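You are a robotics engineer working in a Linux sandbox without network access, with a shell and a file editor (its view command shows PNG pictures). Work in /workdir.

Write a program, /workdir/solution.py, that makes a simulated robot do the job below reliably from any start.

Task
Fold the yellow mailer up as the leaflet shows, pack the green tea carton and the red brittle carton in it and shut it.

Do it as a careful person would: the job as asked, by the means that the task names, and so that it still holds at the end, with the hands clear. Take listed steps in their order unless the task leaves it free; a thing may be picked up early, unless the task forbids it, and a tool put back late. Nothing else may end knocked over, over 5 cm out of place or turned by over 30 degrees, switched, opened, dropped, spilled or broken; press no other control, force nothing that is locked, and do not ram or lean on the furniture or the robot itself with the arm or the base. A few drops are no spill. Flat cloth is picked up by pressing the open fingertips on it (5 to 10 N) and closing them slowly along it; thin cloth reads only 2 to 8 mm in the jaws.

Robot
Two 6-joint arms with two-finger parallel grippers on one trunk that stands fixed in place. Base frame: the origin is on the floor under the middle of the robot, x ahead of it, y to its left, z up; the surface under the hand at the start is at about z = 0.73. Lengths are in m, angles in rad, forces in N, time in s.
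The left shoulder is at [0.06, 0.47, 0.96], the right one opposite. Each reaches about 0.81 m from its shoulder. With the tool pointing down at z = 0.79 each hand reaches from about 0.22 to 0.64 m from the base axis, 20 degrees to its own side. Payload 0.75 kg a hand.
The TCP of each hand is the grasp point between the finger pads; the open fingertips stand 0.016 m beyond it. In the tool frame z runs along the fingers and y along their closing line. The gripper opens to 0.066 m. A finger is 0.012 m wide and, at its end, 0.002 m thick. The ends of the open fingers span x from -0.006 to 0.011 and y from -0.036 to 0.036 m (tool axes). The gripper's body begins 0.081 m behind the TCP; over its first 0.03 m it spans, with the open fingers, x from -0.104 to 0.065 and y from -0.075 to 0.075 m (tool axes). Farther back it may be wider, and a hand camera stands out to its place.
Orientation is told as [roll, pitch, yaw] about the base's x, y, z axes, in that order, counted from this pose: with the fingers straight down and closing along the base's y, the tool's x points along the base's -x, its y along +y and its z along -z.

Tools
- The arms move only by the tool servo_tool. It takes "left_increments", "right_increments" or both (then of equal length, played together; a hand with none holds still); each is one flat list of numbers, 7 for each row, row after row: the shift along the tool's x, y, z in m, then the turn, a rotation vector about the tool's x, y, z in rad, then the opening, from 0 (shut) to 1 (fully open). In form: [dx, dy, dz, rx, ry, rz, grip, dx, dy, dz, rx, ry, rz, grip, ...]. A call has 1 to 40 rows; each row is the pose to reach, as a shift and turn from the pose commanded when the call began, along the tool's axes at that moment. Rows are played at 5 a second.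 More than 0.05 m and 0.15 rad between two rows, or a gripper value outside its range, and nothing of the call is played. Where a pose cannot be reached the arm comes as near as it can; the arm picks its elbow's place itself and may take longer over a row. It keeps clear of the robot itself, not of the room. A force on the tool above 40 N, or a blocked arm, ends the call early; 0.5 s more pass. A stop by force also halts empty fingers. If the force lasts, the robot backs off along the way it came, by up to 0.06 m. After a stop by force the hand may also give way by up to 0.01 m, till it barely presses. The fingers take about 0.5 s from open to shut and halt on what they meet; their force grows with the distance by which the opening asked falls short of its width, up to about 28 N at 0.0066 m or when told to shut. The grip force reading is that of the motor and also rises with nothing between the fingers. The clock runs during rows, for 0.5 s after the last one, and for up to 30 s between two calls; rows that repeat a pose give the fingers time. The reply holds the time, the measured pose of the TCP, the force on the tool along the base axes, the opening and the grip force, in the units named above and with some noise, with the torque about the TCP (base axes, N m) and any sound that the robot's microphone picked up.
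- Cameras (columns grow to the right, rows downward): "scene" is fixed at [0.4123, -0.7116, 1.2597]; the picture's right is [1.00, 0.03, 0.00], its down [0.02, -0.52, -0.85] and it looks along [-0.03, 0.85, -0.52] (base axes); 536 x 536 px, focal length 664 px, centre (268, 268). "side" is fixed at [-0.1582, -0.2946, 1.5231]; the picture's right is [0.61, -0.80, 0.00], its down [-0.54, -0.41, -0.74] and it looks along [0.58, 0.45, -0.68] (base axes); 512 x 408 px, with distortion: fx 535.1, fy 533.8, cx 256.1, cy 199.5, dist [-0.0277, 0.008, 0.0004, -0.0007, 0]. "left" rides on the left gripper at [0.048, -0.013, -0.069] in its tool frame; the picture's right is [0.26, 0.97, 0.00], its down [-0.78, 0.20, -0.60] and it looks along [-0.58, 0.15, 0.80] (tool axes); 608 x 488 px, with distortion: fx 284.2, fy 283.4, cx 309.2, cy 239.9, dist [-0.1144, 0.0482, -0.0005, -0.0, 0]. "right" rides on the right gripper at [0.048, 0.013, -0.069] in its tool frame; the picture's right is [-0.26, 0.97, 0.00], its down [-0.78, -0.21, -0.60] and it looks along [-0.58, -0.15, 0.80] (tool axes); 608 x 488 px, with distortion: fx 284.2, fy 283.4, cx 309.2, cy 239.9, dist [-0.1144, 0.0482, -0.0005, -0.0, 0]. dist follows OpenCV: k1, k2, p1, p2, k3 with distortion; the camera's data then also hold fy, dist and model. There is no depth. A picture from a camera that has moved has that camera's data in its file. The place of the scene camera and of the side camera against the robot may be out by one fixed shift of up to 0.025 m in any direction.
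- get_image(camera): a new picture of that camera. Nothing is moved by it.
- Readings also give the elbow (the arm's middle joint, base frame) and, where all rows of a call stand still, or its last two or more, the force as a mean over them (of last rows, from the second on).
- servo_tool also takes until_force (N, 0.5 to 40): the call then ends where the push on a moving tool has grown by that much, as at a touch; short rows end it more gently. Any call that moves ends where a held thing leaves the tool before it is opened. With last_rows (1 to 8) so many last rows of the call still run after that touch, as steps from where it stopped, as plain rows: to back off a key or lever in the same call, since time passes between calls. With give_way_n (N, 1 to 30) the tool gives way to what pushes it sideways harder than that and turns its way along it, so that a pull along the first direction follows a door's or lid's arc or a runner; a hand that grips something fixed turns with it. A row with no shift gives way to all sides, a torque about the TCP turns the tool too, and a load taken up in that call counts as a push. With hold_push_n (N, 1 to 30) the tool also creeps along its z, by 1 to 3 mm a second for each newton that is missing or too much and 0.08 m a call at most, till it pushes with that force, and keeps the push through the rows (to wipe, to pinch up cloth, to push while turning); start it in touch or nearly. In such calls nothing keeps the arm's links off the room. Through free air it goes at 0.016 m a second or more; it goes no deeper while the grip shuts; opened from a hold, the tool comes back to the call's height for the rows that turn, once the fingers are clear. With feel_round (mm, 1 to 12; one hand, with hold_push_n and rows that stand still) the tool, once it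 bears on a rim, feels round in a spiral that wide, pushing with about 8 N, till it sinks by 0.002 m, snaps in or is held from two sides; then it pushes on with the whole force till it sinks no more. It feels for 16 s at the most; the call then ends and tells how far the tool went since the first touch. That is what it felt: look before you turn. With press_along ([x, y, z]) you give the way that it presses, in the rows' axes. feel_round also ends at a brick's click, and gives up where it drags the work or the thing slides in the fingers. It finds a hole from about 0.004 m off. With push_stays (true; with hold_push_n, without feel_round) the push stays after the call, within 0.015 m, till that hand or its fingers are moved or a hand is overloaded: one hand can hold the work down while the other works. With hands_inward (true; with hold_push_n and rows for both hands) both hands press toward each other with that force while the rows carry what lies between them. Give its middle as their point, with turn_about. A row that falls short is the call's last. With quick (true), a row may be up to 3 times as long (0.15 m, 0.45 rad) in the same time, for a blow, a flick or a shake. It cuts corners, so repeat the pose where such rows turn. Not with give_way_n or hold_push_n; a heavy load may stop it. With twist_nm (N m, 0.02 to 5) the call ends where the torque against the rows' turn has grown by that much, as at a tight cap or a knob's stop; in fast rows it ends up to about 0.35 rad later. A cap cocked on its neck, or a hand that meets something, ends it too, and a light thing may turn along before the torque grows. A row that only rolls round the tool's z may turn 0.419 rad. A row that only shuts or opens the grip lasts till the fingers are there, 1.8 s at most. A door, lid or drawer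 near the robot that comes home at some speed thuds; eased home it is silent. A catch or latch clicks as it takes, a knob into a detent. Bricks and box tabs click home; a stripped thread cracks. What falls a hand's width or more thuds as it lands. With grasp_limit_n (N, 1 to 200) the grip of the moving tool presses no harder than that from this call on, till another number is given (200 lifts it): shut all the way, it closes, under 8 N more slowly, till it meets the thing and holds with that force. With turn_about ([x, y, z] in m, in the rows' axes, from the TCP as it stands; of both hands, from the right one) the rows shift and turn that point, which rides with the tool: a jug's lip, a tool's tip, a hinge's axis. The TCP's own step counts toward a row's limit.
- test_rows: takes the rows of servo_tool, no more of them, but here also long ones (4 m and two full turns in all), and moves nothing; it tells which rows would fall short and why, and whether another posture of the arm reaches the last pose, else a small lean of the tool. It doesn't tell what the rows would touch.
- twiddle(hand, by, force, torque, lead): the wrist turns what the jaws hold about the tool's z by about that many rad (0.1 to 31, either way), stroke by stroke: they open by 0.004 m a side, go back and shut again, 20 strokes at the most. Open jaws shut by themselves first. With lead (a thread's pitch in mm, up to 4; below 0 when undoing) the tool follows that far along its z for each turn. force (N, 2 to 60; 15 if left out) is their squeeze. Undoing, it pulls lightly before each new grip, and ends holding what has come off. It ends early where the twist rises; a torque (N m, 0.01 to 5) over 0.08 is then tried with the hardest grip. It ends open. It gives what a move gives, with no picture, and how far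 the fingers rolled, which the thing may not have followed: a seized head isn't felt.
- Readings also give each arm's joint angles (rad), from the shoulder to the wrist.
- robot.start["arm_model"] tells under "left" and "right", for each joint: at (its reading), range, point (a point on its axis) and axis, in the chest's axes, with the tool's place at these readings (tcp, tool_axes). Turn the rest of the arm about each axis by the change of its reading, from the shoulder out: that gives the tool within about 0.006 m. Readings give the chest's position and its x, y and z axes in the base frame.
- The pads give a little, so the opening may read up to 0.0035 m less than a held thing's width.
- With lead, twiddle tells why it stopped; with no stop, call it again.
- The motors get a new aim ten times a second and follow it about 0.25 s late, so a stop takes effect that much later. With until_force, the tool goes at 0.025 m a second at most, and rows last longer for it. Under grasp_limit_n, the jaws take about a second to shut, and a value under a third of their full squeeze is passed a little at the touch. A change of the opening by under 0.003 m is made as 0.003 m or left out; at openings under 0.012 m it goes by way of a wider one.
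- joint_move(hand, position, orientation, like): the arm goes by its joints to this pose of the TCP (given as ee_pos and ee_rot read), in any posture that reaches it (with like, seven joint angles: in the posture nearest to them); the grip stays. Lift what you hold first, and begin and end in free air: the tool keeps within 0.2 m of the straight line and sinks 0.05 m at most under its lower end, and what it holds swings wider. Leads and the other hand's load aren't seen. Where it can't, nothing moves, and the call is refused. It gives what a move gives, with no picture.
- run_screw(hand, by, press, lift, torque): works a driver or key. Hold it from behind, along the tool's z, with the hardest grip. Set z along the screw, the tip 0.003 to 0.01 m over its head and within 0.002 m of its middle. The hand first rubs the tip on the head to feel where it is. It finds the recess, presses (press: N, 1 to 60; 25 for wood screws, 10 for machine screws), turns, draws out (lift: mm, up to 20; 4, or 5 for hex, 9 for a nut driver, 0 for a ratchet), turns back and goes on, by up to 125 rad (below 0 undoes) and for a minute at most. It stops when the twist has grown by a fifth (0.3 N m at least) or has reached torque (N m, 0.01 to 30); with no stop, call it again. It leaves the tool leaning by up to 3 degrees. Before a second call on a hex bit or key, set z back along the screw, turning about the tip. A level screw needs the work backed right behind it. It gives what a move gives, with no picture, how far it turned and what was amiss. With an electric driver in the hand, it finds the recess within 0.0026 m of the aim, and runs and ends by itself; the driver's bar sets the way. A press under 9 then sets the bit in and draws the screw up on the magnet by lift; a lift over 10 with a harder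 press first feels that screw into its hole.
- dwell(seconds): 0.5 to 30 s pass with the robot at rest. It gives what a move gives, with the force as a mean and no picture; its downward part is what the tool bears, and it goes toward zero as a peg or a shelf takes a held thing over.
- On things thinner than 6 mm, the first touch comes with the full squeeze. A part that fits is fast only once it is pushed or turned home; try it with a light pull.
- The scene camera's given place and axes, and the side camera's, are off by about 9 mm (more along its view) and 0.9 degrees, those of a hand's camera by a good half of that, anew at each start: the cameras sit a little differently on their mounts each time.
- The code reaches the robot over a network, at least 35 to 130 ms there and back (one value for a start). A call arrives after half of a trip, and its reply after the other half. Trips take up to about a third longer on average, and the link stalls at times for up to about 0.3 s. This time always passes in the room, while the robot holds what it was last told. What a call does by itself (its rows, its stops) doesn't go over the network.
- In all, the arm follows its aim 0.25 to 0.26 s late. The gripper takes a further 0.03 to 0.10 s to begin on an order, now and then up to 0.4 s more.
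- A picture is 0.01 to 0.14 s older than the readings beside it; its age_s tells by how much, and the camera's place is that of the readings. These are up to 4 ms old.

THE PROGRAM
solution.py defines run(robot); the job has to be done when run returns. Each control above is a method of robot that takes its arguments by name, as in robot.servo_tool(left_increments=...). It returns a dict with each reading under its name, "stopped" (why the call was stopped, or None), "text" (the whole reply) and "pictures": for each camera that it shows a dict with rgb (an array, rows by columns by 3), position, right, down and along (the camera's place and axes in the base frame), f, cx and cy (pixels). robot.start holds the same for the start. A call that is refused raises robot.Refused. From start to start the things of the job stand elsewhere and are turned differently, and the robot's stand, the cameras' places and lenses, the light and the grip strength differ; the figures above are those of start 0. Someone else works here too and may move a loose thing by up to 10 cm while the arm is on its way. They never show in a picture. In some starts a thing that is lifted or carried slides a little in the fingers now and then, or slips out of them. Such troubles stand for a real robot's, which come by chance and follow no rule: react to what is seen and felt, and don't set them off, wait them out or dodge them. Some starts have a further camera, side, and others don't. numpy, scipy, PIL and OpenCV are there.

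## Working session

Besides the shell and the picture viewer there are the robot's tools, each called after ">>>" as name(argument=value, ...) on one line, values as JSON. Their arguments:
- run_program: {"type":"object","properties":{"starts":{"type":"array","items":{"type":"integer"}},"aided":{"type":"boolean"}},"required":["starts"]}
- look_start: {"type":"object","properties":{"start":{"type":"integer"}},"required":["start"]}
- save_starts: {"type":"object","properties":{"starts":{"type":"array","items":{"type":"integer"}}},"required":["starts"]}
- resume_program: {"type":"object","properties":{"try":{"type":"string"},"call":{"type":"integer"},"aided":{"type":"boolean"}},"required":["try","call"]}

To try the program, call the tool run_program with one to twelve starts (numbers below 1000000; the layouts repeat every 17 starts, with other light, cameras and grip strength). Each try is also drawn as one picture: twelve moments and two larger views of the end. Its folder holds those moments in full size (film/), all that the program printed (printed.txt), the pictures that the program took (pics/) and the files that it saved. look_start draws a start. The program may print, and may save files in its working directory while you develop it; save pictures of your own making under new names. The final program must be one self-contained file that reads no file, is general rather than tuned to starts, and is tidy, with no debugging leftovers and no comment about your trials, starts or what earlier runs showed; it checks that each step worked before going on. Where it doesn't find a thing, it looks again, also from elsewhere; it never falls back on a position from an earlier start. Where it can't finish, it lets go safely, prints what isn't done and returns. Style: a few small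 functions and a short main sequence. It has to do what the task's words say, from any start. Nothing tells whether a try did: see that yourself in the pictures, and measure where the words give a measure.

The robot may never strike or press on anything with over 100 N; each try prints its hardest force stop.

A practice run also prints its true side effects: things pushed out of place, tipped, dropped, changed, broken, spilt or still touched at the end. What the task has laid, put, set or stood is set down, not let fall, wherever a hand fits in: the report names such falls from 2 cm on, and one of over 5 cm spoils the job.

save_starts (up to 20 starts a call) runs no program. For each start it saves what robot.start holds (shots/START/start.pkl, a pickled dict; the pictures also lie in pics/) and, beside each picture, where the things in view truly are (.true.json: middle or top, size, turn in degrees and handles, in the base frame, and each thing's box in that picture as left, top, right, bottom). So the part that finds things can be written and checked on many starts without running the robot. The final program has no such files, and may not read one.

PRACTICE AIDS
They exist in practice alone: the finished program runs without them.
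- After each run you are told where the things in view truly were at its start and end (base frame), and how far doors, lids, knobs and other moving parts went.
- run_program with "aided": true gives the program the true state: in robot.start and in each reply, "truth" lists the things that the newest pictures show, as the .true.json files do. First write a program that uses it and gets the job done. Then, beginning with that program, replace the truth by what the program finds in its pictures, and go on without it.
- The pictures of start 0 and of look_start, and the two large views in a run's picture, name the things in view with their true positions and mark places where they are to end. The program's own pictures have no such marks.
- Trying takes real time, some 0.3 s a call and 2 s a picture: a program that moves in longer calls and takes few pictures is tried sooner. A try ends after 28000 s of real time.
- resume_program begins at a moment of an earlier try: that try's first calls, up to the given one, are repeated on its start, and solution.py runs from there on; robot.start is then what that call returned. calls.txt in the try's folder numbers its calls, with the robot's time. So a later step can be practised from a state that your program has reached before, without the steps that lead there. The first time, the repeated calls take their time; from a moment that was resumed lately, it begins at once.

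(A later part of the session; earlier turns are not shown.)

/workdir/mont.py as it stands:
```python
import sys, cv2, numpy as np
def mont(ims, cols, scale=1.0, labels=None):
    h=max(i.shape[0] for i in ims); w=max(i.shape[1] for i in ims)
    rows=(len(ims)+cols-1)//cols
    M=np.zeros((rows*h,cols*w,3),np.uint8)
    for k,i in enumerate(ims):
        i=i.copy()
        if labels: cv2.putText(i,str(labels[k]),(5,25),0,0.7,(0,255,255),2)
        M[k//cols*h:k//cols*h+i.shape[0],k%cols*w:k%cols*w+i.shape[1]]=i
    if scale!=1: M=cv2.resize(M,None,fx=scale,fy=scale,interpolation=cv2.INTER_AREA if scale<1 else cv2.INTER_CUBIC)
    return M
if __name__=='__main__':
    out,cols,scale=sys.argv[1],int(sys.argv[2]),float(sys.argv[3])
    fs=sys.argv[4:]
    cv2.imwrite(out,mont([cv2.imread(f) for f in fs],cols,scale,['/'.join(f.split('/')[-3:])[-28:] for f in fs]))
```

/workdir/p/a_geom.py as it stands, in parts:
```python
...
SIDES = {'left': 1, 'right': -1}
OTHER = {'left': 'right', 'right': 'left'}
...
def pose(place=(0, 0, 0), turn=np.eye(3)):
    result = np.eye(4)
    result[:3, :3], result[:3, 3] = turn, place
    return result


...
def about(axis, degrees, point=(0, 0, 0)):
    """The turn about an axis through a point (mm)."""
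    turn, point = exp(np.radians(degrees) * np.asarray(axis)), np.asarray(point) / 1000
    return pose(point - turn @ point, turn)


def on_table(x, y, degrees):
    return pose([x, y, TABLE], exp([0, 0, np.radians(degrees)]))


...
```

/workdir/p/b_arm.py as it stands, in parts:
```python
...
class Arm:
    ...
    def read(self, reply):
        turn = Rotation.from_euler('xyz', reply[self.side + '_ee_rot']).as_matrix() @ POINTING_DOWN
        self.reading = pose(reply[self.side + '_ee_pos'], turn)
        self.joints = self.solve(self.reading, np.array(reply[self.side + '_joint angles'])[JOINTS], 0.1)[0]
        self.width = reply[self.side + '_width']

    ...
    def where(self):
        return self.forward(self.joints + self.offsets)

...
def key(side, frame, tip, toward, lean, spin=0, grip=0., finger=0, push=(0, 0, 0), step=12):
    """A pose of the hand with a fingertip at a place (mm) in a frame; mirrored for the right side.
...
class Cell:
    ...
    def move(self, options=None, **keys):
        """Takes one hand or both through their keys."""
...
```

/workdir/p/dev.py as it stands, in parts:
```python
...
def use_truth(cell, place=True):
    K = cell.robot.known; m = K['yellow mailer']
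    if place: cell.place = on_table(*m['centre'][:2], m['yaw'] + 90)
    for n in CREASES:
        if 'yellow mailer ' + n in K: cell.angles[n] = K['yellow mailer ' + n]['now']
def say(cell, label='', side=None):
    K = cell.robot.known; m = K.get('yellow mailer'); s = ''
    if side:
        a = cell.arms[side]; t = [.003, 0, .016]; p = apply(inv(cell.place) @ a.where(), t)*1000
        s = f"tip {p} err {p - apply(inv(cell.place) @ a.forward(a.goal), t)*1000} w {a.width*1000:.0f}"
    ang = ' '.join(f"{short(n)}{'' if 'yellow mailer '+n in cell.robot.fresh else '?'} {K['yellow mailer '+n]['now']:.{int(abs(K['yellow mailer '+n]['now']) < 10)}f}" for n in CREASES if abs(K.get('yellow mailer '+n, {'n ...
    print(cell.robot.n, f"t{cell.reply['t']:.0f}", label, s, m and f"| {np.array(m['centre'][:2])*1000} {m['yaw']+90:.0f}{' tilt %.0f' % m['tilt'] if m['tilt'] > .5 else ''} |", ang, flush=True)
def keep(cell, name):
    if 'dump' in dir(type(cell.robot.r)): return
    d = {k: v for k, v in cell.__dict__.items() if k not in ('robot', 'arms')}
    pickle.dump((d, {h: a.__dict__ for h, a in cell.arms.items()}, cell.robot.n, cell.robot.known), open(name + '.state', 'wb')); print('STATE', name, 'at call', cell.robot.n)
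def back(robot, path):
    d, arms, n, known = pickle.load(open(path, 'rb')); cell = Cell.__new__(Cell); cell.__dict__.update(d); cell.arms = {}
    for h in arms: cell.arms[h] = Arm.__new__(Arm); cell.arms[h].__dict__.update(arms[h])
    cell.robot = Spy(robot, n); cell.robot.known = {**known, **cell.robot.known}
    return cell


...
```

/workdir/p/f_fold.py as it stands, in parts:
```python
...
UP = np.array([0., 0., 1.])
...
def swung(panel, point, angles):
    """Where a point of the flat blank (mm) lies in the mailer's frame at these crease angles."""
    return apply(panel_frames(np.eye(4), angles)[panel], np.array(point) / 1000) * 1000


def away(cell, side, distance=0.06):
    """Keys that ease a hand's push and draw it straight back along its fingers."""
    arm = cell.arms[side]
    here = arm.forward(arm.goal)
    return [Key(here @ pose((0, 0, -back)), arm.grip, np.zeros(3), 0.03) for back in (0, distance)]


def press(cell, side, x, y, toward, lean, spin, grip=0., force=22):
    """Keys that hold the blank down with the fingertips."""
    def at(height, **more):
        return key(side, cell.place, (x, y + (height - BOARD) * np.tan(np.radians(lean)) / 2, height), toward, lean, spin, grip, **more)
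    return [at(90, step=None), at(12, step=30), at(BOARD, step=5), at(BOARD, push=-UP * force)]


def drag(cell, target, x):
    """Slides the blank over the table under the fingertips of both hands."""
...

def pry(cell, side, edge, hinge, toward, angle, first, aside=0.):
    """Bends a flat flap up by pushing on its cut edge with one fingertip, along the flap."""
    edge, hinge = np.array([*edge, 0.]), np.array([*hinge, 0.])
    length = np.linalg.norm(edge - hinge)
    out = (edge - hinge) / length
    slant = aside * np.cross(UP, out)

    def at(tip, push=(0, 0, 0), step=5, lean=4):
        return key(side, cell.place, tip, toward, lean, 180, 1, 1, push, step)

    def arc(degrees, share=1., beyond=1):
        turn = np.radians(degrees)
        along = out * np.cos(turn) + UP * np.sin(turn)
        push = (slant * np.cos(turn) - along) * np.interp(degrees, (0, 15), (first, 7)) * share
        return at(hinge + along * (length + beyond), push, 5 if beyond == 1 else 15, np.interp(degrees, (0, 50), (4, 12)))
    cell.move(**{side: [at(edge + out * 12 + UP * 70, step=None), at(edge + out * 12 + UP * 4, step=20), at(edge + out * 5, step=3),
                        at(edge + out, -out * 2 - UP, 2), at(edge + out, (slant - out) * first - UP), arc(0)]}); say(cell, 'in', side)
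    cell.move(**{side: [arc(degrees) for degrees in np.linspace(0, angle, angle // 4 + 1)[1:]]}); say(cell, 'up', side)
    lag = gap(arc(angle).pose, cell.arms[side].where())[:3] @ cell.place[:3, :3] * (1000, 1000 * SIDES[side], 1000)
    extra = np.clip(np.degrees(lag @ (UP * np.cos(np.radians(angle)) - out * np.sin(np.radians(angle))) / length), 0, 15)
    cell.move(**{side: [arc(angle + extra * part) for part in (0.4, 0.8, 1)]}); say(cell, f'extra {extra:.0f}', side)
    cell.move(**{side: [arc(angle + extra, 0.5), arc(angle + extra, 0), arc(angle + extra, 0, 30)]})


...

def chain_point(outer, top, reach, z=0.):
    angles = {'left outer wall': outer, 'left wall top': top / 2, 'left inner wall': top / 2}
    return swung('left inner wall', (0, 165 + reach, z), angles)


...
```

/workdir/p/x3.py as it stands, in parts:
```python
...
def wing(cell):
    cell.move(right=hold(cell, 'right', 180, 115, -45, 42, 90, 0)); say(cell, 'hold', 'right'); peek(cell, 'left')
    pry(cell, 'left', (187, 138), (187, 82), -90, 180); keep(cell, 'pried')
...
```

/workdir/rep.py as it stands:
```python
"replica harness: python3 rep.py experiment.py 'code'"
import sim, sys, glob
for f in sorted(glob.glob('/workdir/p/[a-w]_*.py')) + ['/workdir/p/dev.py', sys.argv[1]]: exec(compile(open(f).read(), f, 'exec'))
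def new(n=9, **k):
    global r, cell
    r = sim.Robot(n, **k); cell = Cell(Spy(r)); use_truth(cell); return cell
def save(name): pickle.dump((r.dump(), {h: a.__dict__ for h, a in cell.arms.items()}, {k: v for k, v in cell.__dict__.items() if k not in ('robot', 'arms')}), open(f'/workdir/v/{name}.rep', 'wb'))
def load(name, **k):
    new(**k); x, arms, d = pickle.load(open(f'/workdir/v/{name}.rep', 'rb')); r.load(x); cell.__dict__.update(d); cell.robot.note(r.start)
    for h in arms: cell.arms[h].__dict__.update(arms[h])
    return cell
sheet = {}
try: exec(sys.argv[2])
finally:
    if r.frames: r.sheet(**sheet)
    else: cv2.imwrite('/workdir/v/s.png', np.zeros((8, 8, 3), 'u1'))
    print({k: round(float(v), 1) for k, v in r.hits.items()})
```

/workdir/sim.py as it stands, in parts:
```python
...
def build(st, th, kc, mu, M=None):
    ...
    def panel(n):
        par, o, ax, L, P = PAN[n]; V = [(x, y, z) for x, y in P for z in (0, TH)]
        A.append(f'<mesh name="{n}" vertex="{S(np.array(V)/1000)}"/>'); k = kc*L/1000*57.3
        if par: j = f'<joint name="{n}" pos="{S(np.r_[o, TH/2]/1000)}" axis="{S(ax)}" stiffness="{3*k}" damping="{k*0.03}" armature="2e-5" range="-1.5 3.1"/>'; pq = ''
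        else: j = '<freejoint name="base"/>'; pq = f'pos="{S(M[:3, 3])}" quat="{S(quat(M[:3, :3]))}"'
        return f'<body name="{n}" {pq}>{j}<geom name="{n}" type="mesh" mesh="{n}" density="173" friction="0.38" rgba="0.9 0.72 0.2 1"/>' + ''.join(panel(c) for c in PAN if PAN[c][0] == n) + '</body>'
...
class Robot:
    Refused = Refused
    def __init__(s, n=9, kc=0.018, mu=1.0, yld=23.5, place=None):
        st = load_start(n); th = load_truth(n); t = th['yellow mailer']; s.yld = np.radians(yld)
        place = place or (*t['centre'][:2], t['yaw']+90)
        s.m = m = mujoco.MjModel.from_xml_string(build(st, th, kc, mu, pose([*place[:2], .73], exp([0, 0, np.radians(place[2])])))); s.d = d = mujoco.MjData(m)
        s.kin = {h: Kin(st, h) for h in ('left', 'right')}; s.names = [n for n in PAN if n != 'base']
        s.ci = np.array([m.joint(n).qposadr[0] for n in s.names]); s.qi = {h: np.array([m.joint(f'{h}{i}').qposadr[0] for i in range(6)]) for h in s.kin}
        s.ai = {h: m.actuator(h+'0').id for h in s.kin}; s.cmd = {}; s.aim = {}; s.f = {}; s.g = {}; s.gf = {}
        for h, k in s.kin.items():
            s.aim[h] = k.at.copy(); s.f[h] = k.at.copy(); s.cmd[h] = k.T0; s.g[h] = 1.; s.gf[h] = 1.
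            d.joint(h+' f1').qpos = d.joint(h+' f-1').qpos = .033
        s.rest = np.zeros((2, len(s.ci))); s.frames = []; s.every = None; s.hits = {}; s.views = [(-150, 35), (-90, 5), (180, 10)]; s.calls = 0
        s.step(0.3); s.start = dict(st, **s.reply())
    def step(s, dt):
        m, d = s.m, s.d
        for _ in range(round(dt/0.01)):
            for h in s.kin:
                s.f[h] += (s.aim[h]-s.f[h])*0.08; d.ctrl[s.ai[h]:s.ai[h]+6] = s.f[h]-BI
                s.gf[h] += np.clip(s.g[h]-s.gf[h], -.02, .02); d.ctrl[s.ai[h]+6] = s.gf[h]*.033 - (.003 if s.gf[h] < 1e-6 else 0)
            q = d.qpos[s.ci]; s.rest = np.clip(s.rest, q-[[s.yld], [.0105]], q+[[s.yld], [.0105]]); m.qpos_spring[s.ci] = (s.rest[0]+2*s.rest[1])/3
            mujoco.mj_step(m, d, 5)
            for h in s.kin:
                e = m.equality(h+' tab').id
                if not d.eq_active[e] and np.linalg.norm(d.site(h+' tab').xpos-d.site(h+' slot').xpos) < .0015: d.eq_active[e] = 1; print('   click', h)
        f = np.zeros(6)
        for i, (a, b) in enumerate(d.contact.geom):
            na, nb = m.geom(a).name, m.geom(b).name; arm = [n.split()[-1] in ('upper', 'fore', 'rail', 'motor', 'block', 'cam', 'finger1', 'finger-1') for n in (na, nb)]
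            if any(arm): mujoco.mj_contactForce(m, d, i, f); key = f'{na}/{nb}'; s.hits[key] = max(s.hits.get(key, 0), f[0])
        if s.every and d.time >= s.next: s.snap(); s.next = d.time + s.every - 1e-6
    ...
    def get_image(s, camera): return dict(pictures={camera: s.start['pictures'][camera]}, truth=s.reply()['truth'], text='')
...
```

>>> resume_program(try="021_start9", call=26, aided=true)

```text
start 9: the program ran to its end; ended at 142 s after 37 calls; force stops 0; side effects: gift box right dust is still touched; picture: runs/022_start9/film.png
truly, at the start (base frame, m): yellow mailer middle [0.336, 0.109, 0.731], turned -79.0 degrees; green tea carton middle [0.443, 0.508, 0.739], turned 117.0 degrees; yellow mailer inside top [0.34, 0.11, 0.733], turned -79.0 degrees; red brittle carton middle [0.402, -0.184, 0.738], turned 43.0 degrees; yellow mailer right front ear middle [0.272, -0.02, 0.731], turned to -0.0 degrees (shut 90.0, open 0.0); yellow mailer right outer wall middle [0.361, -0.014, 0.731], turned to -0.0 degrees (shut 90.0, open 0.0); yellow mailer front wall middle [0.249, 0.093, 0.731], turned to 0.0 degrees (shut 90.0, open 0.0); yellow mailer right wall top middle [0.367, -0.049, 0.731], turned to 0.0 degrees (shut 90.0, open 0.0); yellow mailer right inner wall middle [0.374, -0.084, 0.731], turned to 0.0 degrees (shut 90.0, open 0.0); yellow mailer right back ear middle [0.444, 0.013, 0.731], turned to 0.0 degrees (shut 90.0, open 0.0); yellow mailer back wall middle [0.424, 0.127, 0.731], turned to -0.0 degrees (shut 90.0, open 0.0); yellow mailer left front ear middle [0.228, 0.206, 0.731], turned to -0.0 degrees (shut 90.0, open 0.0); yellow mailer left inner wall middle [0.299, 0.303, 0.731], turned to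 0.0 degrees (shut 90.0, open 0.0); yellow mailer left outer wall middle [0.312, 0.233, 0.731], turned to -0.0 degrees (shut 90.0, open 0.0); yellow mailer left wall top middle [0.305, 0.268, 0.731], turned to 0.0 degrees (shut 90.0, open 0.0); yellow mailer right lid wing middle [0.53, 0.039, 0.731], turned to 0.0 degrees (shut 90.0, open 0.0)
truly, at the end (base frame, m): yellow mailer middle [0.331, 0.092, 0.732], turned -88.0 degrees; green tea carton middle [0.443, 0.508, 0.739], turned 117.0 degrees; yellow mailer inside top [0.335, 0.092, 0.733], turned -88.0 degrees; red brittle carton middle [0.402, -0.184, 0.738], turned 43.0 degrees; yellow mailer right lid wing middle [0.51, -0.008, 0.731], turned to -0.0 degrees (shut 90.0, open 0.0); yellow mailer left lid wing middle [0.505, 0.174, 0.755], turned to 102.2 degrees (shut 90.0, open 0.0); yellow mailer right back ear middle [0.422, -0.02, 0.732], turned to 1.3 degrees (shut 90.0, open 0.0); yellow mailer left back ear middle [0.415, 0.21, 0.732], turned to 0.0 degrees (shut 90.0, open 0.0); yellow mailer lid middle [0.507, 0.098, 0.731], turned to 0.0 degrees (shut 90.0, open 0.0); yellow mailer tuck flap middle [0.591, 0.1, 0.732], turned to 0.0 degrees (shut 90.0, open 0.0); yellow mailer back wall middle [0.42, 0.095, 0.732], turned to -0.1 degrees (shut 90.0, open 0.0); yellow mailer right outer wall middle [0.335, -0.034, 0.732], turned to 0.7 degrees (shut 90.0, open 0.0); yellow mailer right wall top middle [0.336, -0.07, 0.732], turned to 0.1 degrees (shut 90.0, open 0.0); yellow mailer right inner wall middle [0.337, -0.105, 0.733], turned to -0.0 degrees (shut 90.0, open 0.0); yellow mailer left outer wall middle [0.327, 0.218, 0.732], turned to -0.0 degrees (shut 90.0, open 0.0); yellow mailer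 left wall top middle [0.326, 0.254, 0.732], turned to 0.1 degrees (shut 90.0, open 0.0)
truly, parts that move: yellow mailer right front ear turns from 90 (shut) to 0 (open) degrees: -0 at the start, -0 to -0 on the way, 0 at the end; yellow mailer right outer wall turns from 90 (shut) to 0 (open) degrees: -0 at the start, -0 to 0.8 on the way, 0.7 at the end; yellow mailer front wall turns from 90 (shut) to 0 (open) degrees: 0 at the start, 0 to 0 on the way, 0 at the end; yellow mailer right wall top turns from 90 (shut) to 0 (open) degrees: 0 at the start, 0 to 0.1 on the way, 0.1 at the end; yellow mailer right inner wall turns from 90 (shut) to 0 (open) degrees: 0 at the start, 0 to 0 on the way, -0 at the end; yellow mailer right back ear turns from 90 (shut) to 0 (open) degrees: 0 at the start, 0 to 1.4 on the way, 1.3 at the end; yellow mailer back wall turns from 90 (shut) to 0 (open) degrees: -0 at the start, -0.1 to -0 on the way, -0.1 at the end; yellow mailer left front ear turns from 90 (shut) to 0 (open) degrees: -0 at the start, -0 to -0 on the way, 0 at the end
29 t46 at 105 0  | [330.  92.] 2 | LLW 101 RBE 1.4 ROW 0.7
31 t48 rest  | [330.  92.] 2 | LLW 50 RBE 1.4 ROW 0.7
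33 t50 at 105 0  | [330.  92.] 2 | LLW 102 RBE 1.4 ROW 0.7
35 t52 rest  | [330.  92.] 2 | LLW 53 RBE 1.4 ROW 0.7
38 t54 at 105 3  | [330.  92.] 2 | LLW 102 RBE 1.4 ROW 0.7
40 t60 rest  | [330.  92.] 2 | LLW 58 RBE 1.4 ROW 0.7
43 t62 at 105 10  | [330.  92.] 2 | LLW 104 RBE 1.4 ROW 0.7
45 t75 rest  | [330.  92.] 2 | LLW 61 RBE 1.4 ROW 0.7
48 t77 at 105 25  | [330.  92.] 2 | LLW 104 RBE 1.4 ROW 0.7
50 t104 rest  | [330.  92.] 2 | LLW 61 RBE 1.4 ROW 0.7
52 t104 later  | [330.  92.] 2 | LLW 61 RBE 1.4 ROW 0.7
54 t118 at 178 0  | [331.  92.] 2 | LLW 172 RBE 1.3 ROW 0.7
56 t120 rest  | [331.  92.] 2 | LLW 90 RBE 1.3 ROW 0.7
59 t123 at 178 5  | [331.  92.] 2 | LLW 172 RBE 1.3 ROW 0.7
61 t131 rest  | [331.  92.] 2 | LLW 102 RBE 1.3 ROW 0.7
63 t131 later  | [331.  92.] 2 | LLW 102 RBE 1.3 ROW 0.7
```

```bash
cd /workdir
python3 - <<'E'
s=open('/workdir/sim.py').read()
s=s.replace("""            q = d.qpos[s.ci]; s.rest = np.clip(s.rest, q-[[s.yld], [.0105]], q+[[s.yld], [.0105]]); m.qpos_spring[s.ci] = (s.rest[0]+2*s.rest[1])/3
""","""            q = d.qpos[s.ci]; a = np.abs(q); fast = np.sign(q)*np.clip(np.minimum(a-s.yld, s.keep*(a-.19)), 0, 9); slow = np.sign(q)*np.clip(np.minimum(a-s.yld*.9, s.keep*1.16*(a-.19)), 0, 9)
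            R = s.rest[0]; R = np.where(q > 0, np.maximum(R, fast), np.minimum(R, np.where(fast < 0, fast, R))); R = R + np.where(q > 0, np.maximum(slow-R, 0), 0)*0.01/3.5; R = np.minimum(R, q+s.yld*1.2)
            s.rest = np.array([R, np.clip(s.rest[1], q-.0105, q+.0105)]); m.qpos_spring[s.ci] = (s.rest[0]+2*s.rest[1])/3
""").replace("yld=23.5, place=None):","yld=23.5, place=None, keep=0.56):\n        s.keep = keep").replace('range="-1.5 3.1"','range="-1.5 3.02"')
open('/workdir/sim.py','w').write(s)
E
cat > /tmp/k1.py <<'E'
E
python3 rep.py /tmp/k1.py "
new(place=(.33,.09,0))
a=cell.arms['left']; print(np.degrees(a.limits))
for lean in (88,75):
  q=None
  for w in range(0,161,20):
    frame = cell.place @ pose(swung('lid', (160, 70, 0), {'back wall': w}) / 1000) @ about((0, -1, 0), w)
    k=key('left', frame, (0,0,0), -92, lean if w>20 else 55, 180, 1, 1)
    if q is None: q=a.posture(k.pose)
    q,ok=a.solve(k.pose,q,1.0); print(lean,w,ok,np.degrees(q).round(0))
"
```

```text
[[-173.9 -102.9    3.1 -173.9 -103.9 -173.9]
 [ 173.9   68.9  176.9  173.9  124.9  173.9]]
88 0 True [ 19.  50.  89.  76.  54. -39.]
88 20 True [ 22.  39. 105.  95.  44. -70.]
88 40 True [  14.   50.  104.  101.   82. -105.]
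88 60 True [  15.   45.  114.  104.   82. -130.]
88 80 True [  17.   43.  123.  108.   83. -156.]
88 100 True [  20.   44.  130.  112.   86. -184.]
88 120 True [  22.   49.  133.  115.   90. -212.]
88 140 False [  24.   58.  132.  117.   95. -231.]
88 160 False [  25.   67.  127.  117.   98. -231.]
75 0 True [ 19.  50.  89.  76.  54. -39.]
75 20 True [ 22.  39. 105.  95.  44. -70.]
75 40 True [  17.   42.  112.  108.   68. -106.]
75 60 True [  20.   38.  123.  118.   72. -135.]
75 80 True [  23.   39.  132.  127.   80. -164.]
75 100 True [  27.   45.  136.  132.   92. -191.]
75 120 True [  30.   56.  135.  132.  103. -218.]
75 140 False [  31.   66.  130.  129.  111. -231.]
75 160 False [  30.   76.  121.  123.  113. -231.]
{}
```

```bash
cd /workdir
python3 - <<'E'
s=open('/workdir/p/f_fold.py').read()
a=s.index('def pry('); b=s.index('def chain_point')
new='''def pry(cell, side, edge, hinge, toward, angle, wait=0):
    """Bends a flat flap up and over with the inside of one fingertip, beginning with a push on its cut edge."""
    edge, hinge = np.array([*edge, 0.]), np.array([*hinge, 0.])
    length = np.linalg.norm(edge - hinge)
    out = (edge - hinge) / length

    def at(tip, push=(0, 0, 0), step=5, lean=4):
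        return key(side, cell.place, tip, toward, lean, 180, 1, 1, push, step)

    def arc(degrees, pushing=True):
        along = out * np.cos(np.radians(degrees)) + UP * np.sin(np.radians(degrees))
        tip = hinge + along * length * np.interp(degrees, (25, 65), (1.02, 0.76)) + UP * np.interp(degrees, (60, 150), (0, 2))
        return at(tip, -along * np.interp(degrees, (28, 55), (7, 0)) * pushing, 5 if degrees < 50 and pushing else 12, np.interp(degrees, (0, 40), (4, 12)))
    way = [at(edge + out * 12 + UP * 70, step=None), at(edge + out * 12 + UP * 4, step=20), at(edge + out * 5, step=3),
           at(edge + out, -out * 2 - UP, 2), at(edge + out, -out * 7 - UP)]
    way += [arc(degrees) for degrees in [*range(0, 50, 4), *range(50, angle, 12)]] + [arc(angle)] * (1 + 5 * wait)
    cell.move(**{side: way}); say(cell, 'pried', side)
    way = [arc(degrees, False) for degrees in np.linspace(angle, max(45, angle * 0.45), 5)]
    clear = way[-1]._replace(pose=pose(cell.place[:3, :3] @ (out * (1, SIDES[side], 1) * 0.012 + UP * 0.06)) @ way[-1].pose, step=0.025)
    cell.move(**{side: way + [clear]})


def swing_lid(cell, angle, wait):
    def at(wall, y, lean, z=0., lid=None, step=14):
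        angles = {'back wall': wall, 'lid': min(10, wall / 4) if lid is None else lid}
        frame = cell.place @ pose(swung('lid', (160, y, z), angles) / 1000) @ about((0, -1, 0), min(1.2 * wall, 78))
        return key('left', frame, (0, 0, 0), -95, lean, 180, 1, 1, step=step)
    way = [at(0, 175, 55, 50, step=None), at(0, 152, 55, 3), at(0, 104, 55, 2.5, step=8), at(10, 92, 62, step=8), at(22, 80, 74), at(38, 70, 86)]
    way += [at(wall, 70, 88) for wall in np.linspace(38, angle, 8)[1:]] + [at(angle, 70, 88)] * 5 * wait
    cell.move(left=way); say(cell, 'swung', 'left')
    way = [at(wall, 70, 88, -10, 0, 25) for wall in np.linspace(angle, angle / 2, 4)]
    cell.move(left=way + [at(angle / 2, 175, 88, -15, 0, step=30)])


def push_back_wall(cell, angle, wait):
    def at(wall, z=0., step=12, shift=(0, 0, 0)):
        tip = swung('back wall', (108, 62, z), {'back wall': wall})
        return key('left', cell.place, tip + shift, -115, np.interp(wall, (80, 150), (62, 40)), 180, step=step)
    now = cell.angles['back wall']
    way = [at(now, -22, None, (45, 120, 60)), at(now, -22, 30, (30, 90, 25)), at(now, -22, 20)]
    way += [at(wall, -3) for wall in np.linspace(now, angle, 9)] + [at(angle, -3)] * 5 * wait
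    cell.move(left=way); say(cell, 'over', 'left')
    way = [at(wall, -3, 20) for wall in np.linspace(angle, angle / 2, 5)]
    cell.move(left=way + [at(angle / 2, -12, 30, (40, 110, 50))])


def pinch_front_wall(cell, side, height=0., grip=0., force=12., **more):
    return key(side, cell.place, (-56.5, 42, 42 + height), -90, 32, -90, grip, push=-UP * force, **more)


def take_front_wall(cell, side):
    return [pinch_front_wall(cell, side, 60, 0.7, 0, step=None), pinch_front_wall(cell, side, 0, 0.7, 0, step=20),
            *[pinch_front_wall(cell, side, 0, grip, 0) for grip in (0.3, 0, 0, 0)], pinch_front_wall(cell, side)]


def leave_front_wall(cell, side):
    return [pinch_front_wall(cell, side, 0, grip, 0) for grip in (0, 0.3, 0.6, 0.6)] + [pinch_front_wall(cell, side, 60, 0.6, 0, step=25)]


def push_ear(cell, side, end, angle, wait):
    wall, ear, sign = end + ' wall', f'left {end} ear', 1 if end == 'back' else -1

    def at(turn, z=0., step=10, shift=(0, 0, 0)):
        tip = swung(ear, (sign * 82, 131, z), {wall: cell.angles[wall], ear: turn})
        return key(side, cell.place, tip + shift, -90 + sign * np.interp(turn, (60, 150), (0, 18)), 58, 180, step=step)
    now = cell.angles[f'{side} {end} ear']
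    way = [at(now, -18, None, (0, 60, 70)), at(now, -18, 30, (0, 25, 0)), at(now, -18, 15)]
    way += [at(turn, np.interp(turn, (0, 90, 150), (-6, -1, -4))) for turn in np.linspace(now, angle, 11)[1:]]
    cell.move(**{side: way + way[-1:] * 5 * wait}); say(cell, 'ear over', side)
    way = [at(turn, -3, 18) for turn in np.linspace(angle, angle / 2, 5)]
    cell.move(**{side: way + [at(angle / 2, -3, 35, (0, 90, 60))]})


'''
s=s[:a]+new+s[b:]
open('/workdir/p/f_fold.py','w').write(s)
E
cat > p/x6.py <<'E'


def look(cell, label='look', cams=('scene', 'left', 'right')):
    for c in cams: cell.robot.get_image(camera=c)
    use_truth(cell); say(cell, label)
def s0(cell):
    drag(cell, on_table(0.33, 0.09, 0), 25); look(cell, 'dragged', ('scene',))
    cell.move(right=press(cell, 'right', 180, 115, -60, 38, 90)); say(cell, 'hold', 'right')
    pry(cell, 'left', (187, 138), (187, 82), -90, 60); look(cell, 'wing', ('scene', 'left')); keep(cell, 'wing')
def s1(cell):
    cell.move(right=away(cell, 'right') + press(cell, 'right', -35, 70, -65, 45, -90)); say(cell, 'hold', 'right')
    swing_lid(cell, 100, 4); look(cell, 'lid'); keep(cell, 'lid')
def s2(cell):
    cell.move(right=away(cell, 'right', .12))
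    drag(cell, on_table(0.367, 0.09, 0), 0); look(cell, 'dragged', ('scene',))
    cell.move(left=[key('left', cell.place, (-120, 25, 100), 0, 4, 180, 1, 1, step=None)])
    cell.move(right=press(cell, 'right', 28, 73, -85, 45, 180)); say(cell, 'hold', 'right'); keep(cell, 'held')
def s3(cell):
    pry(cell, 'left', (-121, -35), (-56.5, -35), 0, 152, 5); look(cell, 'front'); keep(cell, 'front')
def s4(cell):
    cell.move(right=away(cell, 'right', .1) + press(cell, 'right', 5, 175, -90, 45, -90, 1)); say(cell, 'hold', 'right')
    cell.move(left=[key('left', cell.place, (-50, 180, 130), -90, 20, 180, step=None)])
    push_back_wall(cell, 152, 5); look(cell, 'back'); keep(cell, 'walls')
def s5(cell, side):
    o = OTHER[side]
    cell.move(**{o: away(cell, o, .1) + take_front_wall(cell, o)}); say(cell, 'pinch', o)
    for end in ('front', 'back'): push_ear(cell, side, end, 156, 4); say(cell, end, side)
    look(cell, 'ears'); keep(cell, side + '_ears')
E
python3 rep.py p/x6.py "
new(); s0(cell); s1(cell); s2(cell); save('held'); print(r.hits); r.hits={}; r.film(1.5); s3(cell); save('front'); print(r.hits); r.hits={}; s4(cell); save('walls'); sheet.update(k=18,views=[(-150,35),(-90,5)])"
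```

```text
3 t9 dragged  | [333.   90.3] 2 | 
4 t15 hold tip [ 181.1 -114.8    5.2] err [1.1 0.2 2.6] w -2 | [333.4  90.6] 2 | 
5 t21 pried tip [194.1  87.8  48.3] err [ 7.1 16.4  2.9] w 66 | [337.1  95. ] 0 | LLW 48
8 t23 wing  | [337.1  95. ] 0 | LLW 22
10 t33 hold tip [-33.8 -68.8   6.6] err [1.2 1.2 4. ] w -2 | [337.6  97. ] 0 | LLW 22
12 t47 swung tip [  5.8  71.2 109.1] err [5.3 2.3 0.3] w 66 | [340.1  95.9] -2 | FW 0.5 BW 101 lid 17 LLW 22
16 t50 lid  | [340.1  95.9] -2 | BW 52 lid -1.5 LLW 22
20 t62 dragged  | [366.6  90.3] -0 | BW 52 lid -1.5 LLW 22
22 t68 hold tip [ 28.1 -73.6   3.2] err [ 0.1 -0.6  0.6] w -2 | [366.9  90.8] -0 | BW 52 lid -1.5 LLW 22
{'left outer wall/left finger1': np.float64(7.461474199246016), 'left outer wall/left finger-1': np.float64(9.21261821551698), 'right outer wall/right finger1': np.float64(8.130385924769165), 'right outer wall/right finger-1': np.float64(4.821703502042554), 'right lid wing/right finger1': np.float64(13.346025876503534), 'right lid wing/right finger-1': np.float64(13.344515819051516), 'table/left finger1': np.float64(2.0350926422597855), 'left lid wing/left finger1': np.float64(10.6777389726179), 'base/right finger1': np.float64(9.1343001945761), 'base/right finger-1': np.float64(9.135233625465982), 'lid/left finger1': np.float64(3.048152326744674)}
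24 t82 pried tip [ 30.4 -37.8  48.3] err [10.8 -2.8 16.4] w 66 | [370.4  88.4] 1 | FW 143 BW 52 lid -1.5 LFE -3.7 LLW 22 RFE -3.7
28 t85 front  | [370.3  88.4] 1 | FW 85 BW 52 lid -1.5 LFE -1.1 LLW 22 RFE -1.1
{'base/right finger1': np.float64(15.609171063954571), 'base/right finger-1': np.float64(13.905416460024183), 'table/left finger1': np.float64(11.017191008439136), 'front wall/left finger1': np.float64(26.560499081305657), 'left cam/right rail': np.float64(11.945507757605993)}
29 t91 hold tip [   6.3 -174.2    6.3] err [1.3 0.8 3.7] w 66 | [371.3  90.7] 1 | FW 85 BW 52 lid -1.5 LFE -1.1 LLW 22 RFE -1.1 RWT -1.7 RIW 1.8
32 t106 over tip [33.3 75.6 39.8] err [20.3 13.6 10.5] w -2 | [372.   89.5] 1 | FW 85 BW 130 lid -80 LFE -1.1 LLW 76 RFE -1.1 RWT -2.0 RIW 2.1
36 t109 back  | [371.6  89.4] 1 | FW 85 BW 70 lid -56 LFE -1.1 LLW 42 RFE -1.1 RWT -1.8 RIW 1.9
{'base/right finger1': 6.5, 'base/right finger-1': 5.3, 'right inner wall/right finger1': 12.2, 'right inner wall/right finger-1': 16.6, 'left rail/left lid wing': 8.3, 'left lid wing/left finger-1': 18.3, 'back wall/left finger-1': 13.2, 'lid/left finger-1': 2.6, 'back wall/left finger1': 14.5}
```

View /workdir/v/s.png

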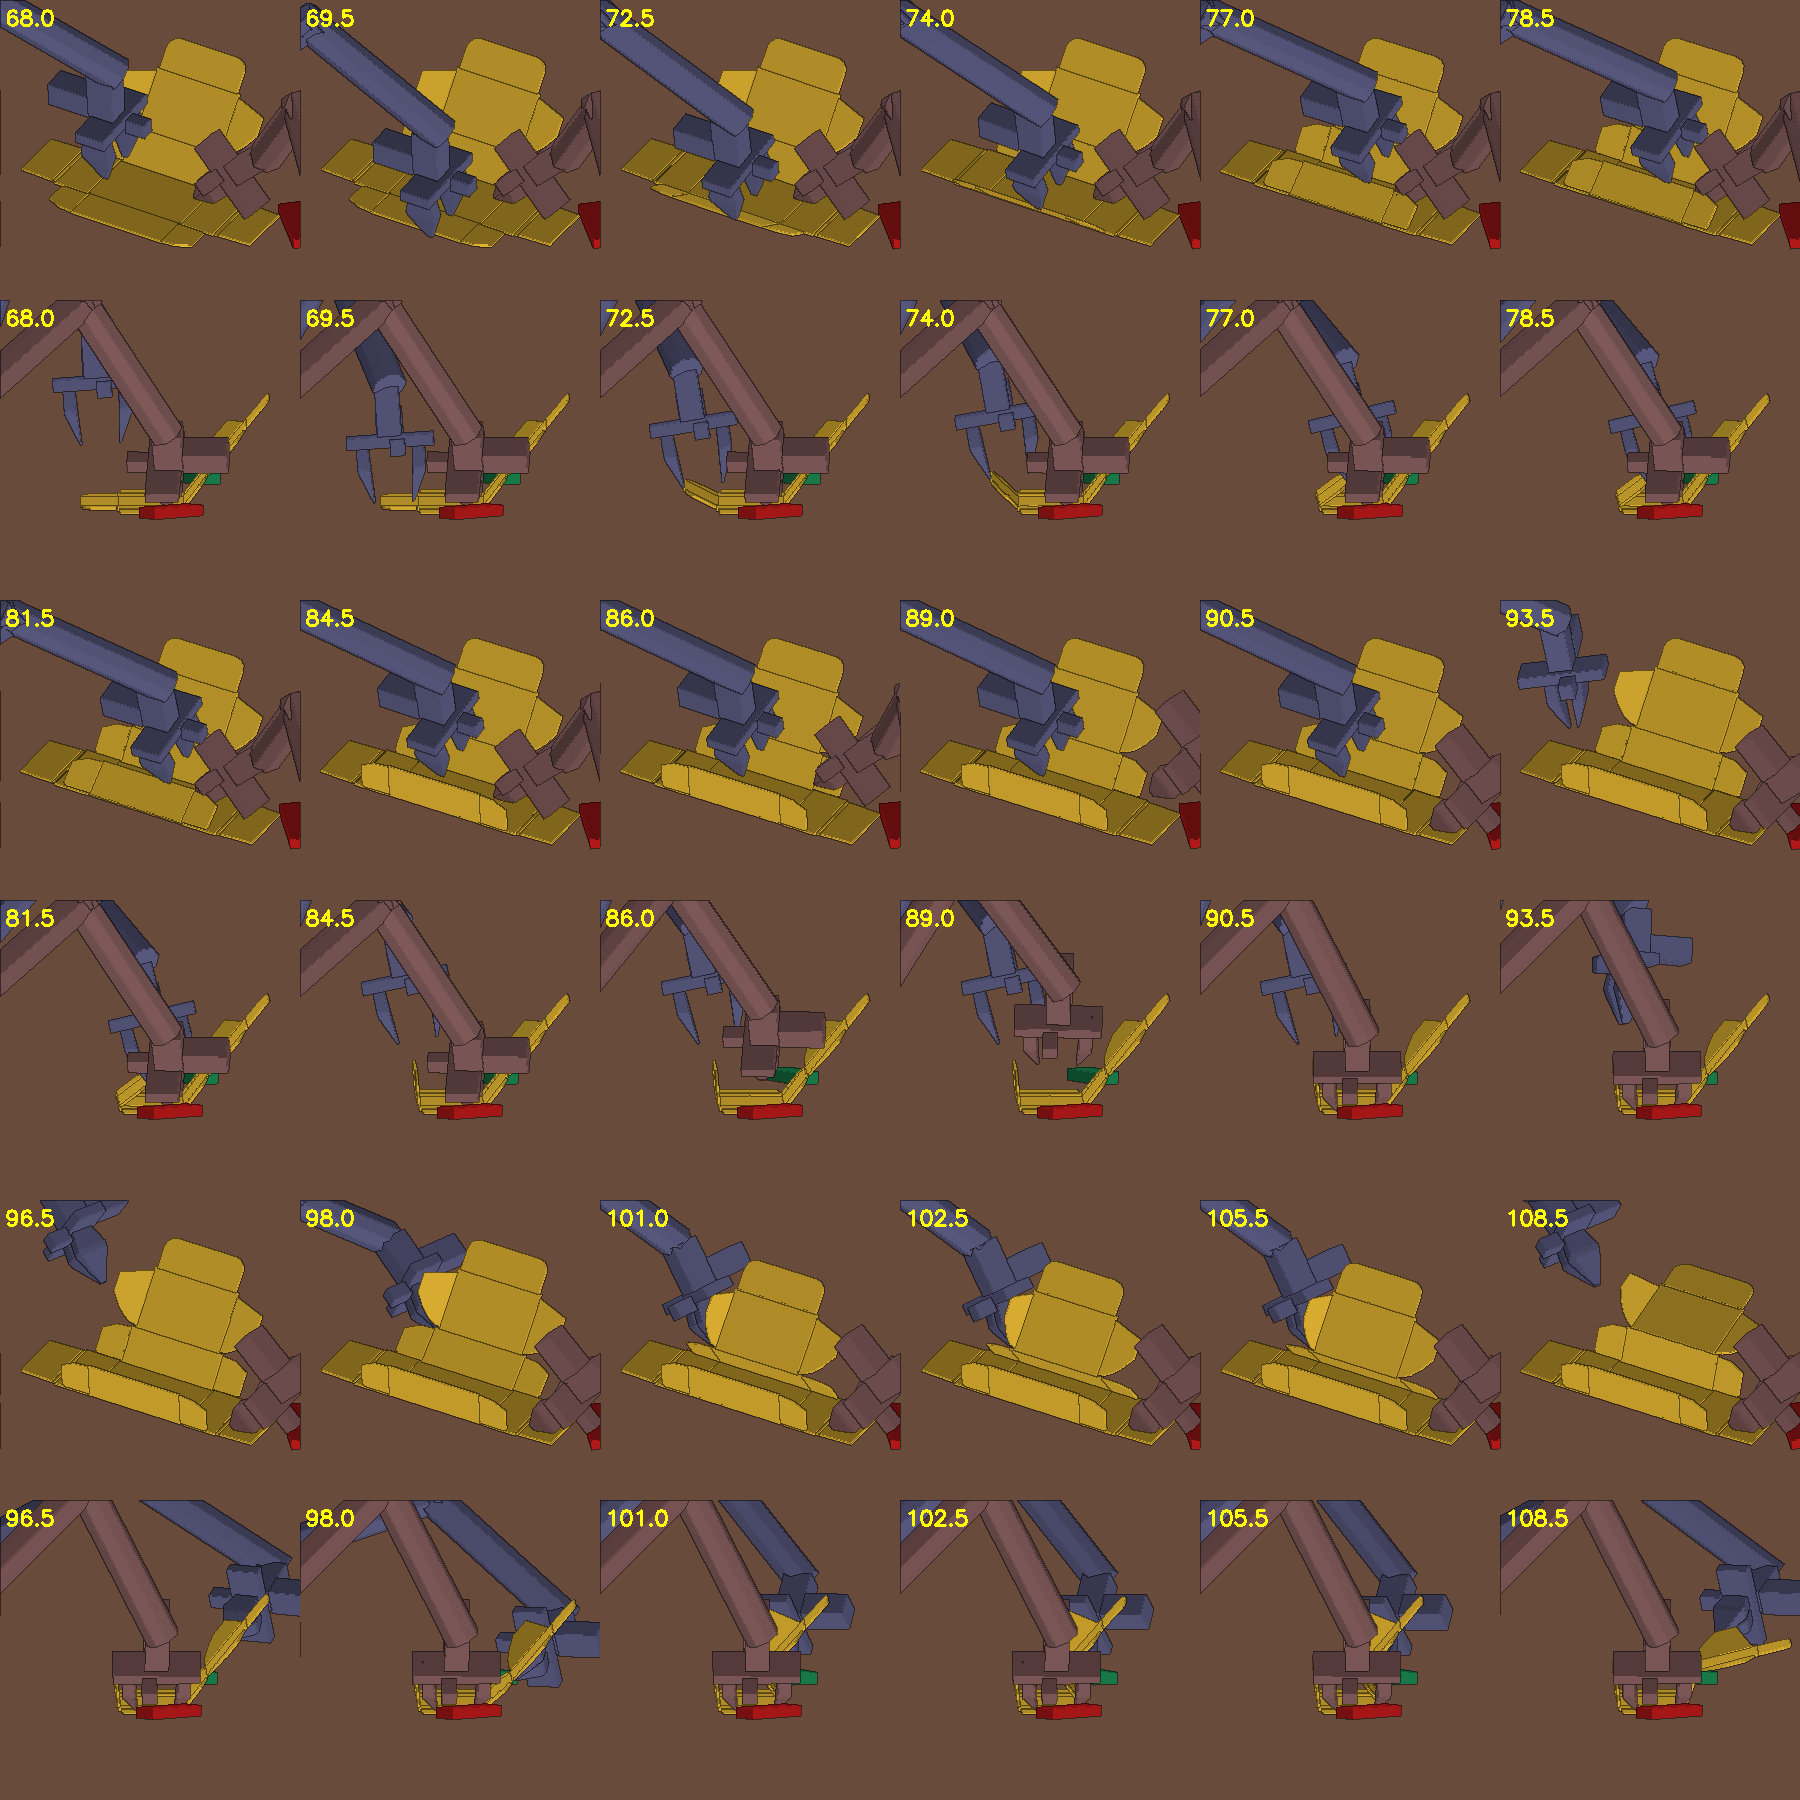

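```bash
cd /workdir && python3 - <<'E'
s=open('/workdir/p/f_fold.py').read()
a=s.index('def pry('); b=s.index('def swing_lid')
s=s[:a]+'''def pry(cell, side, edge, hinge, toward, angle):
    """Bends a flat flap up by pushing on its cut edge with one fingertip, along the flap."""
    edge, hinge = np.array([*edge, 0.]), np.array([*hinge, 0.])
    length = np.linalg.norm(edge - hinge)
    out = (edge - hinge) / length

    def at(tip, push=(0, 0, 0), step=5, lean=4):
        return key(side, cell.place, tip, toward, lean, 180, 1, 1, push, step)

    def arc(degrees, force=7., beyond=1):
        along = out * np.cos(np.radians(degrees)) + UP * np.sin(np.radians(degrees))
        return at(hinge + along * (length + beyond), -along * force, 5 if beyond == 1 else 15, np.interp(degrees, (0, 50), (4, 12)))
    way = [at(edge + out * 12 + UP * 70, step=None), at(edge + out * 12 + UP * 4, step=20), at(edge + out * 5, step=3),
           at(edge + out, -out * 2 - UP, 2), at(edge + out, -out * 7 - UP)]
    cell.move(**{side: way + [arc(degrees) for degrees in range(0, angle + 1, 4)]}); say(cell, 'pried', side)
    cell.move(**{side: [arc(angle, 3.5), arc(angle, 0), arc(angle, 0, 30)]})


def push_front_wall(cell, angle, wait):
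    slope = np.array([np.sin(np.radians(16.5)), 0, -np.cos(np.radians(16.5))])

    def at(wall, shift=(0, 0, 0), force=0., step=12):
        hinge, along = np.array([-56.5, -35, 1]), np.array([-np.cos(np.radians(wall)), 0, np.sin(np.radians(wall))])
        tip = hinge + along * 64.5 + np.interp(wall, (50, 74), (9, 17)) * (slope if wall < 74 else -along) + shift
        frame = cell.place @ pose(tip / 1000) @ about((-1, 0, 0), np.interp(wall, (60, 110), (0, 15)))
        return key('left', frame, (0, 0, 0), 0, 12, 180, 1, 1, -along * force, step)
    now = cell.angles['front wall']
    way = [at(now, (-14, 0, 30), step=20), at(now, (-12, 0, 0)), at(now, step=4)]
    way += [at(wall, force=np.interp(wall, (40, 60), (3, 0)), step=7) for wall in np.linspace(now, 74, 9)]
    way += [at(wall) for wall in np.linspace(74, angle, 7)[1:]] + [at(angle)] * 5 * wait
    cell.move(left=way); say(cell, 'over', 'left')
    cell.move(left=[at(wall, step=20) for wall in np.linspace(angle, 74, 5)] + [at(74, (-5, 0, 55), step=25)])


'''+s[b:]
a=s.index('def push_back_wall('); b=s.index('def pinch_front_wall')
s=s[:a]+'''def push_back_wall(cell, angle, wait):
    now = cell.angles['back wall']

    def at(wall, y=68, z=-2., step=14):
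        tip = swung('lid', (146, y, z), {'back wall': wall, 'lid': np.interp(wall, (now, 150), (0, 17))})
        return key('left', cell.place, tip, -100, np.interp(wall, (100, 150), (82, 52)), -108, step=step)
    way = [at(now + 10, 200, -35, None), at(now, 170, -22, 30), at(now, z=-16, step=20)]
    way += [at(wall) for wall in np.linspace(now, angle, 10)] + [at(angle)] * 5 * wait
    cell.move(left=way); say(cell, 'over', 'left')
    way = [at(wall, step=22) for wall in np.linspace(angle, angle / 2, 6)]
    cell.move(left=way + [at(angle / 2, 180, -12, 30)])


'''+s[b:]
open('/workdir/p/f_fold.py','w').write(s)
s=open('/workdir/p/x6.py').read()
s=s.replace("-90, 60); look","-90, 52); look").replace("""    pry(cell, 'left', (-121, -35), (-56.5, -35), 0, 152, 5); look(cell, 'front'); keep(cell, 'front')""","""    pry(cell, 'left', (-121, -35), (-56.5, -35), 0, 52); look(cell, 'pried', ('scene', 'left')); assert cell.angles['front wall'] > 10
    push_front_wall(cell, 155, 5); look(cell, 'front'); keep(cell, 'front')""").replace("(-50, 180, 130), -90, 20, 180, step=None","(20, 200, 130), -90, 40, -140, step=None")
open('/workdir/p/x6.py','w').write(s)
E
sed -i 's/print({k: round(float(v), 1) for k, v in r.hits.items()})/hits()/; s/^sheet = {}/sheet = dict(n=250)\ndef hits(): print("   HITS", {k: round(float(v), 1) for k, v in r.hits.items()}); r.hits = {}/' rep.py
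python3 rep.py p/x6.py "
load('held'); s3(cell); save('front'); hits(); r.film(1.5); s4(cell); save('walls'); sheet.update(k=12,views=[(-150,35),(-90,5)])"
```

```text
1 t74 pried tip [-67.  -33.5  55. ] err [-2.9  1.5 -3.6] w 66 | [367.8  91.3] -1 | FW 48 BW 52 lid -1.5 LLW 22
4 t75 pried  | [367.8  91.3] -0 | FW 22 BW 52 lid -1.5 LLW 22
6 t87 over tip [ 14.3 -39.   33.8] err [-5.  -5.8  6. ] w 66 | [368.3  91.3] -0 | FW 148 BW 52 lid -1.5 LFE -10 LLW 22 RFE -10
10 t90 front  | [368.3  91.3] -0 | FW 88 BW 52 lid -1.5 LFE -1.1 LLW 22 RFE -1.1
   HITS {'base/right finger1': 6.9, 'base/right finger-1': 5.8, 'table/left finger1': 11.0, 'front wall/left finger1': 11.0}
11 t96 hold tip [   5.9 -174.1    6. ] err [0.9 0.9 3.4] w 66 | [369.1  93.5] -1 | FW 88 BW 52 lid -1.5 LFE -1.1 LLW 22 RFE -1.1 RWT -2.0 RIW 2.1
14 t115 over tip [-22.2  66.1  44.3] err [ 2.2 -1.9  4.6] w -2 | [329.8  96.6] 11 | FW 88 BW 129 lid 3.4 LFE -1.1 LBE -1.0 LLW 20 RFE -1.1 RBE -1.0 RWT -2.3 RIW 2.4
18 t118 back  | [317.6  95.3] 15 | FW 88 BW 81 LFE -1.1 LLW 20 RFE -1.1 RBE -1.0 RWT -2.1 RIW 2.4
   HITS {'base/right finger1': 6.3, 'base/right finger-1': 5.1, 'right inner wall/right finger1': 17.3, 'right inner wall/right finger-1': 19.2, 'left lid wing/left finger-1': 2.0, 'lid/left finger-1': 5.2, 'lid/left finger1': 5.3, 'back wall/left finger1': 4.9, 'back wall/left finger-1': 3.1, 'left back ear/left finger-1': 1.0}
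```

```bash
cd /workdir && cat >> p/x6.py <<'E'
def run(robot):
    cell = back(robot, '/workdir/runs/021_start9/wing.state'); s1(cell); assert cell.angles['back wall'] > 40; s2(cell); s3(cell); s4(cell)
E
./mkp p/x6.py
```

```text
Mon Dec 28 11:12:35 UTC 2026
```

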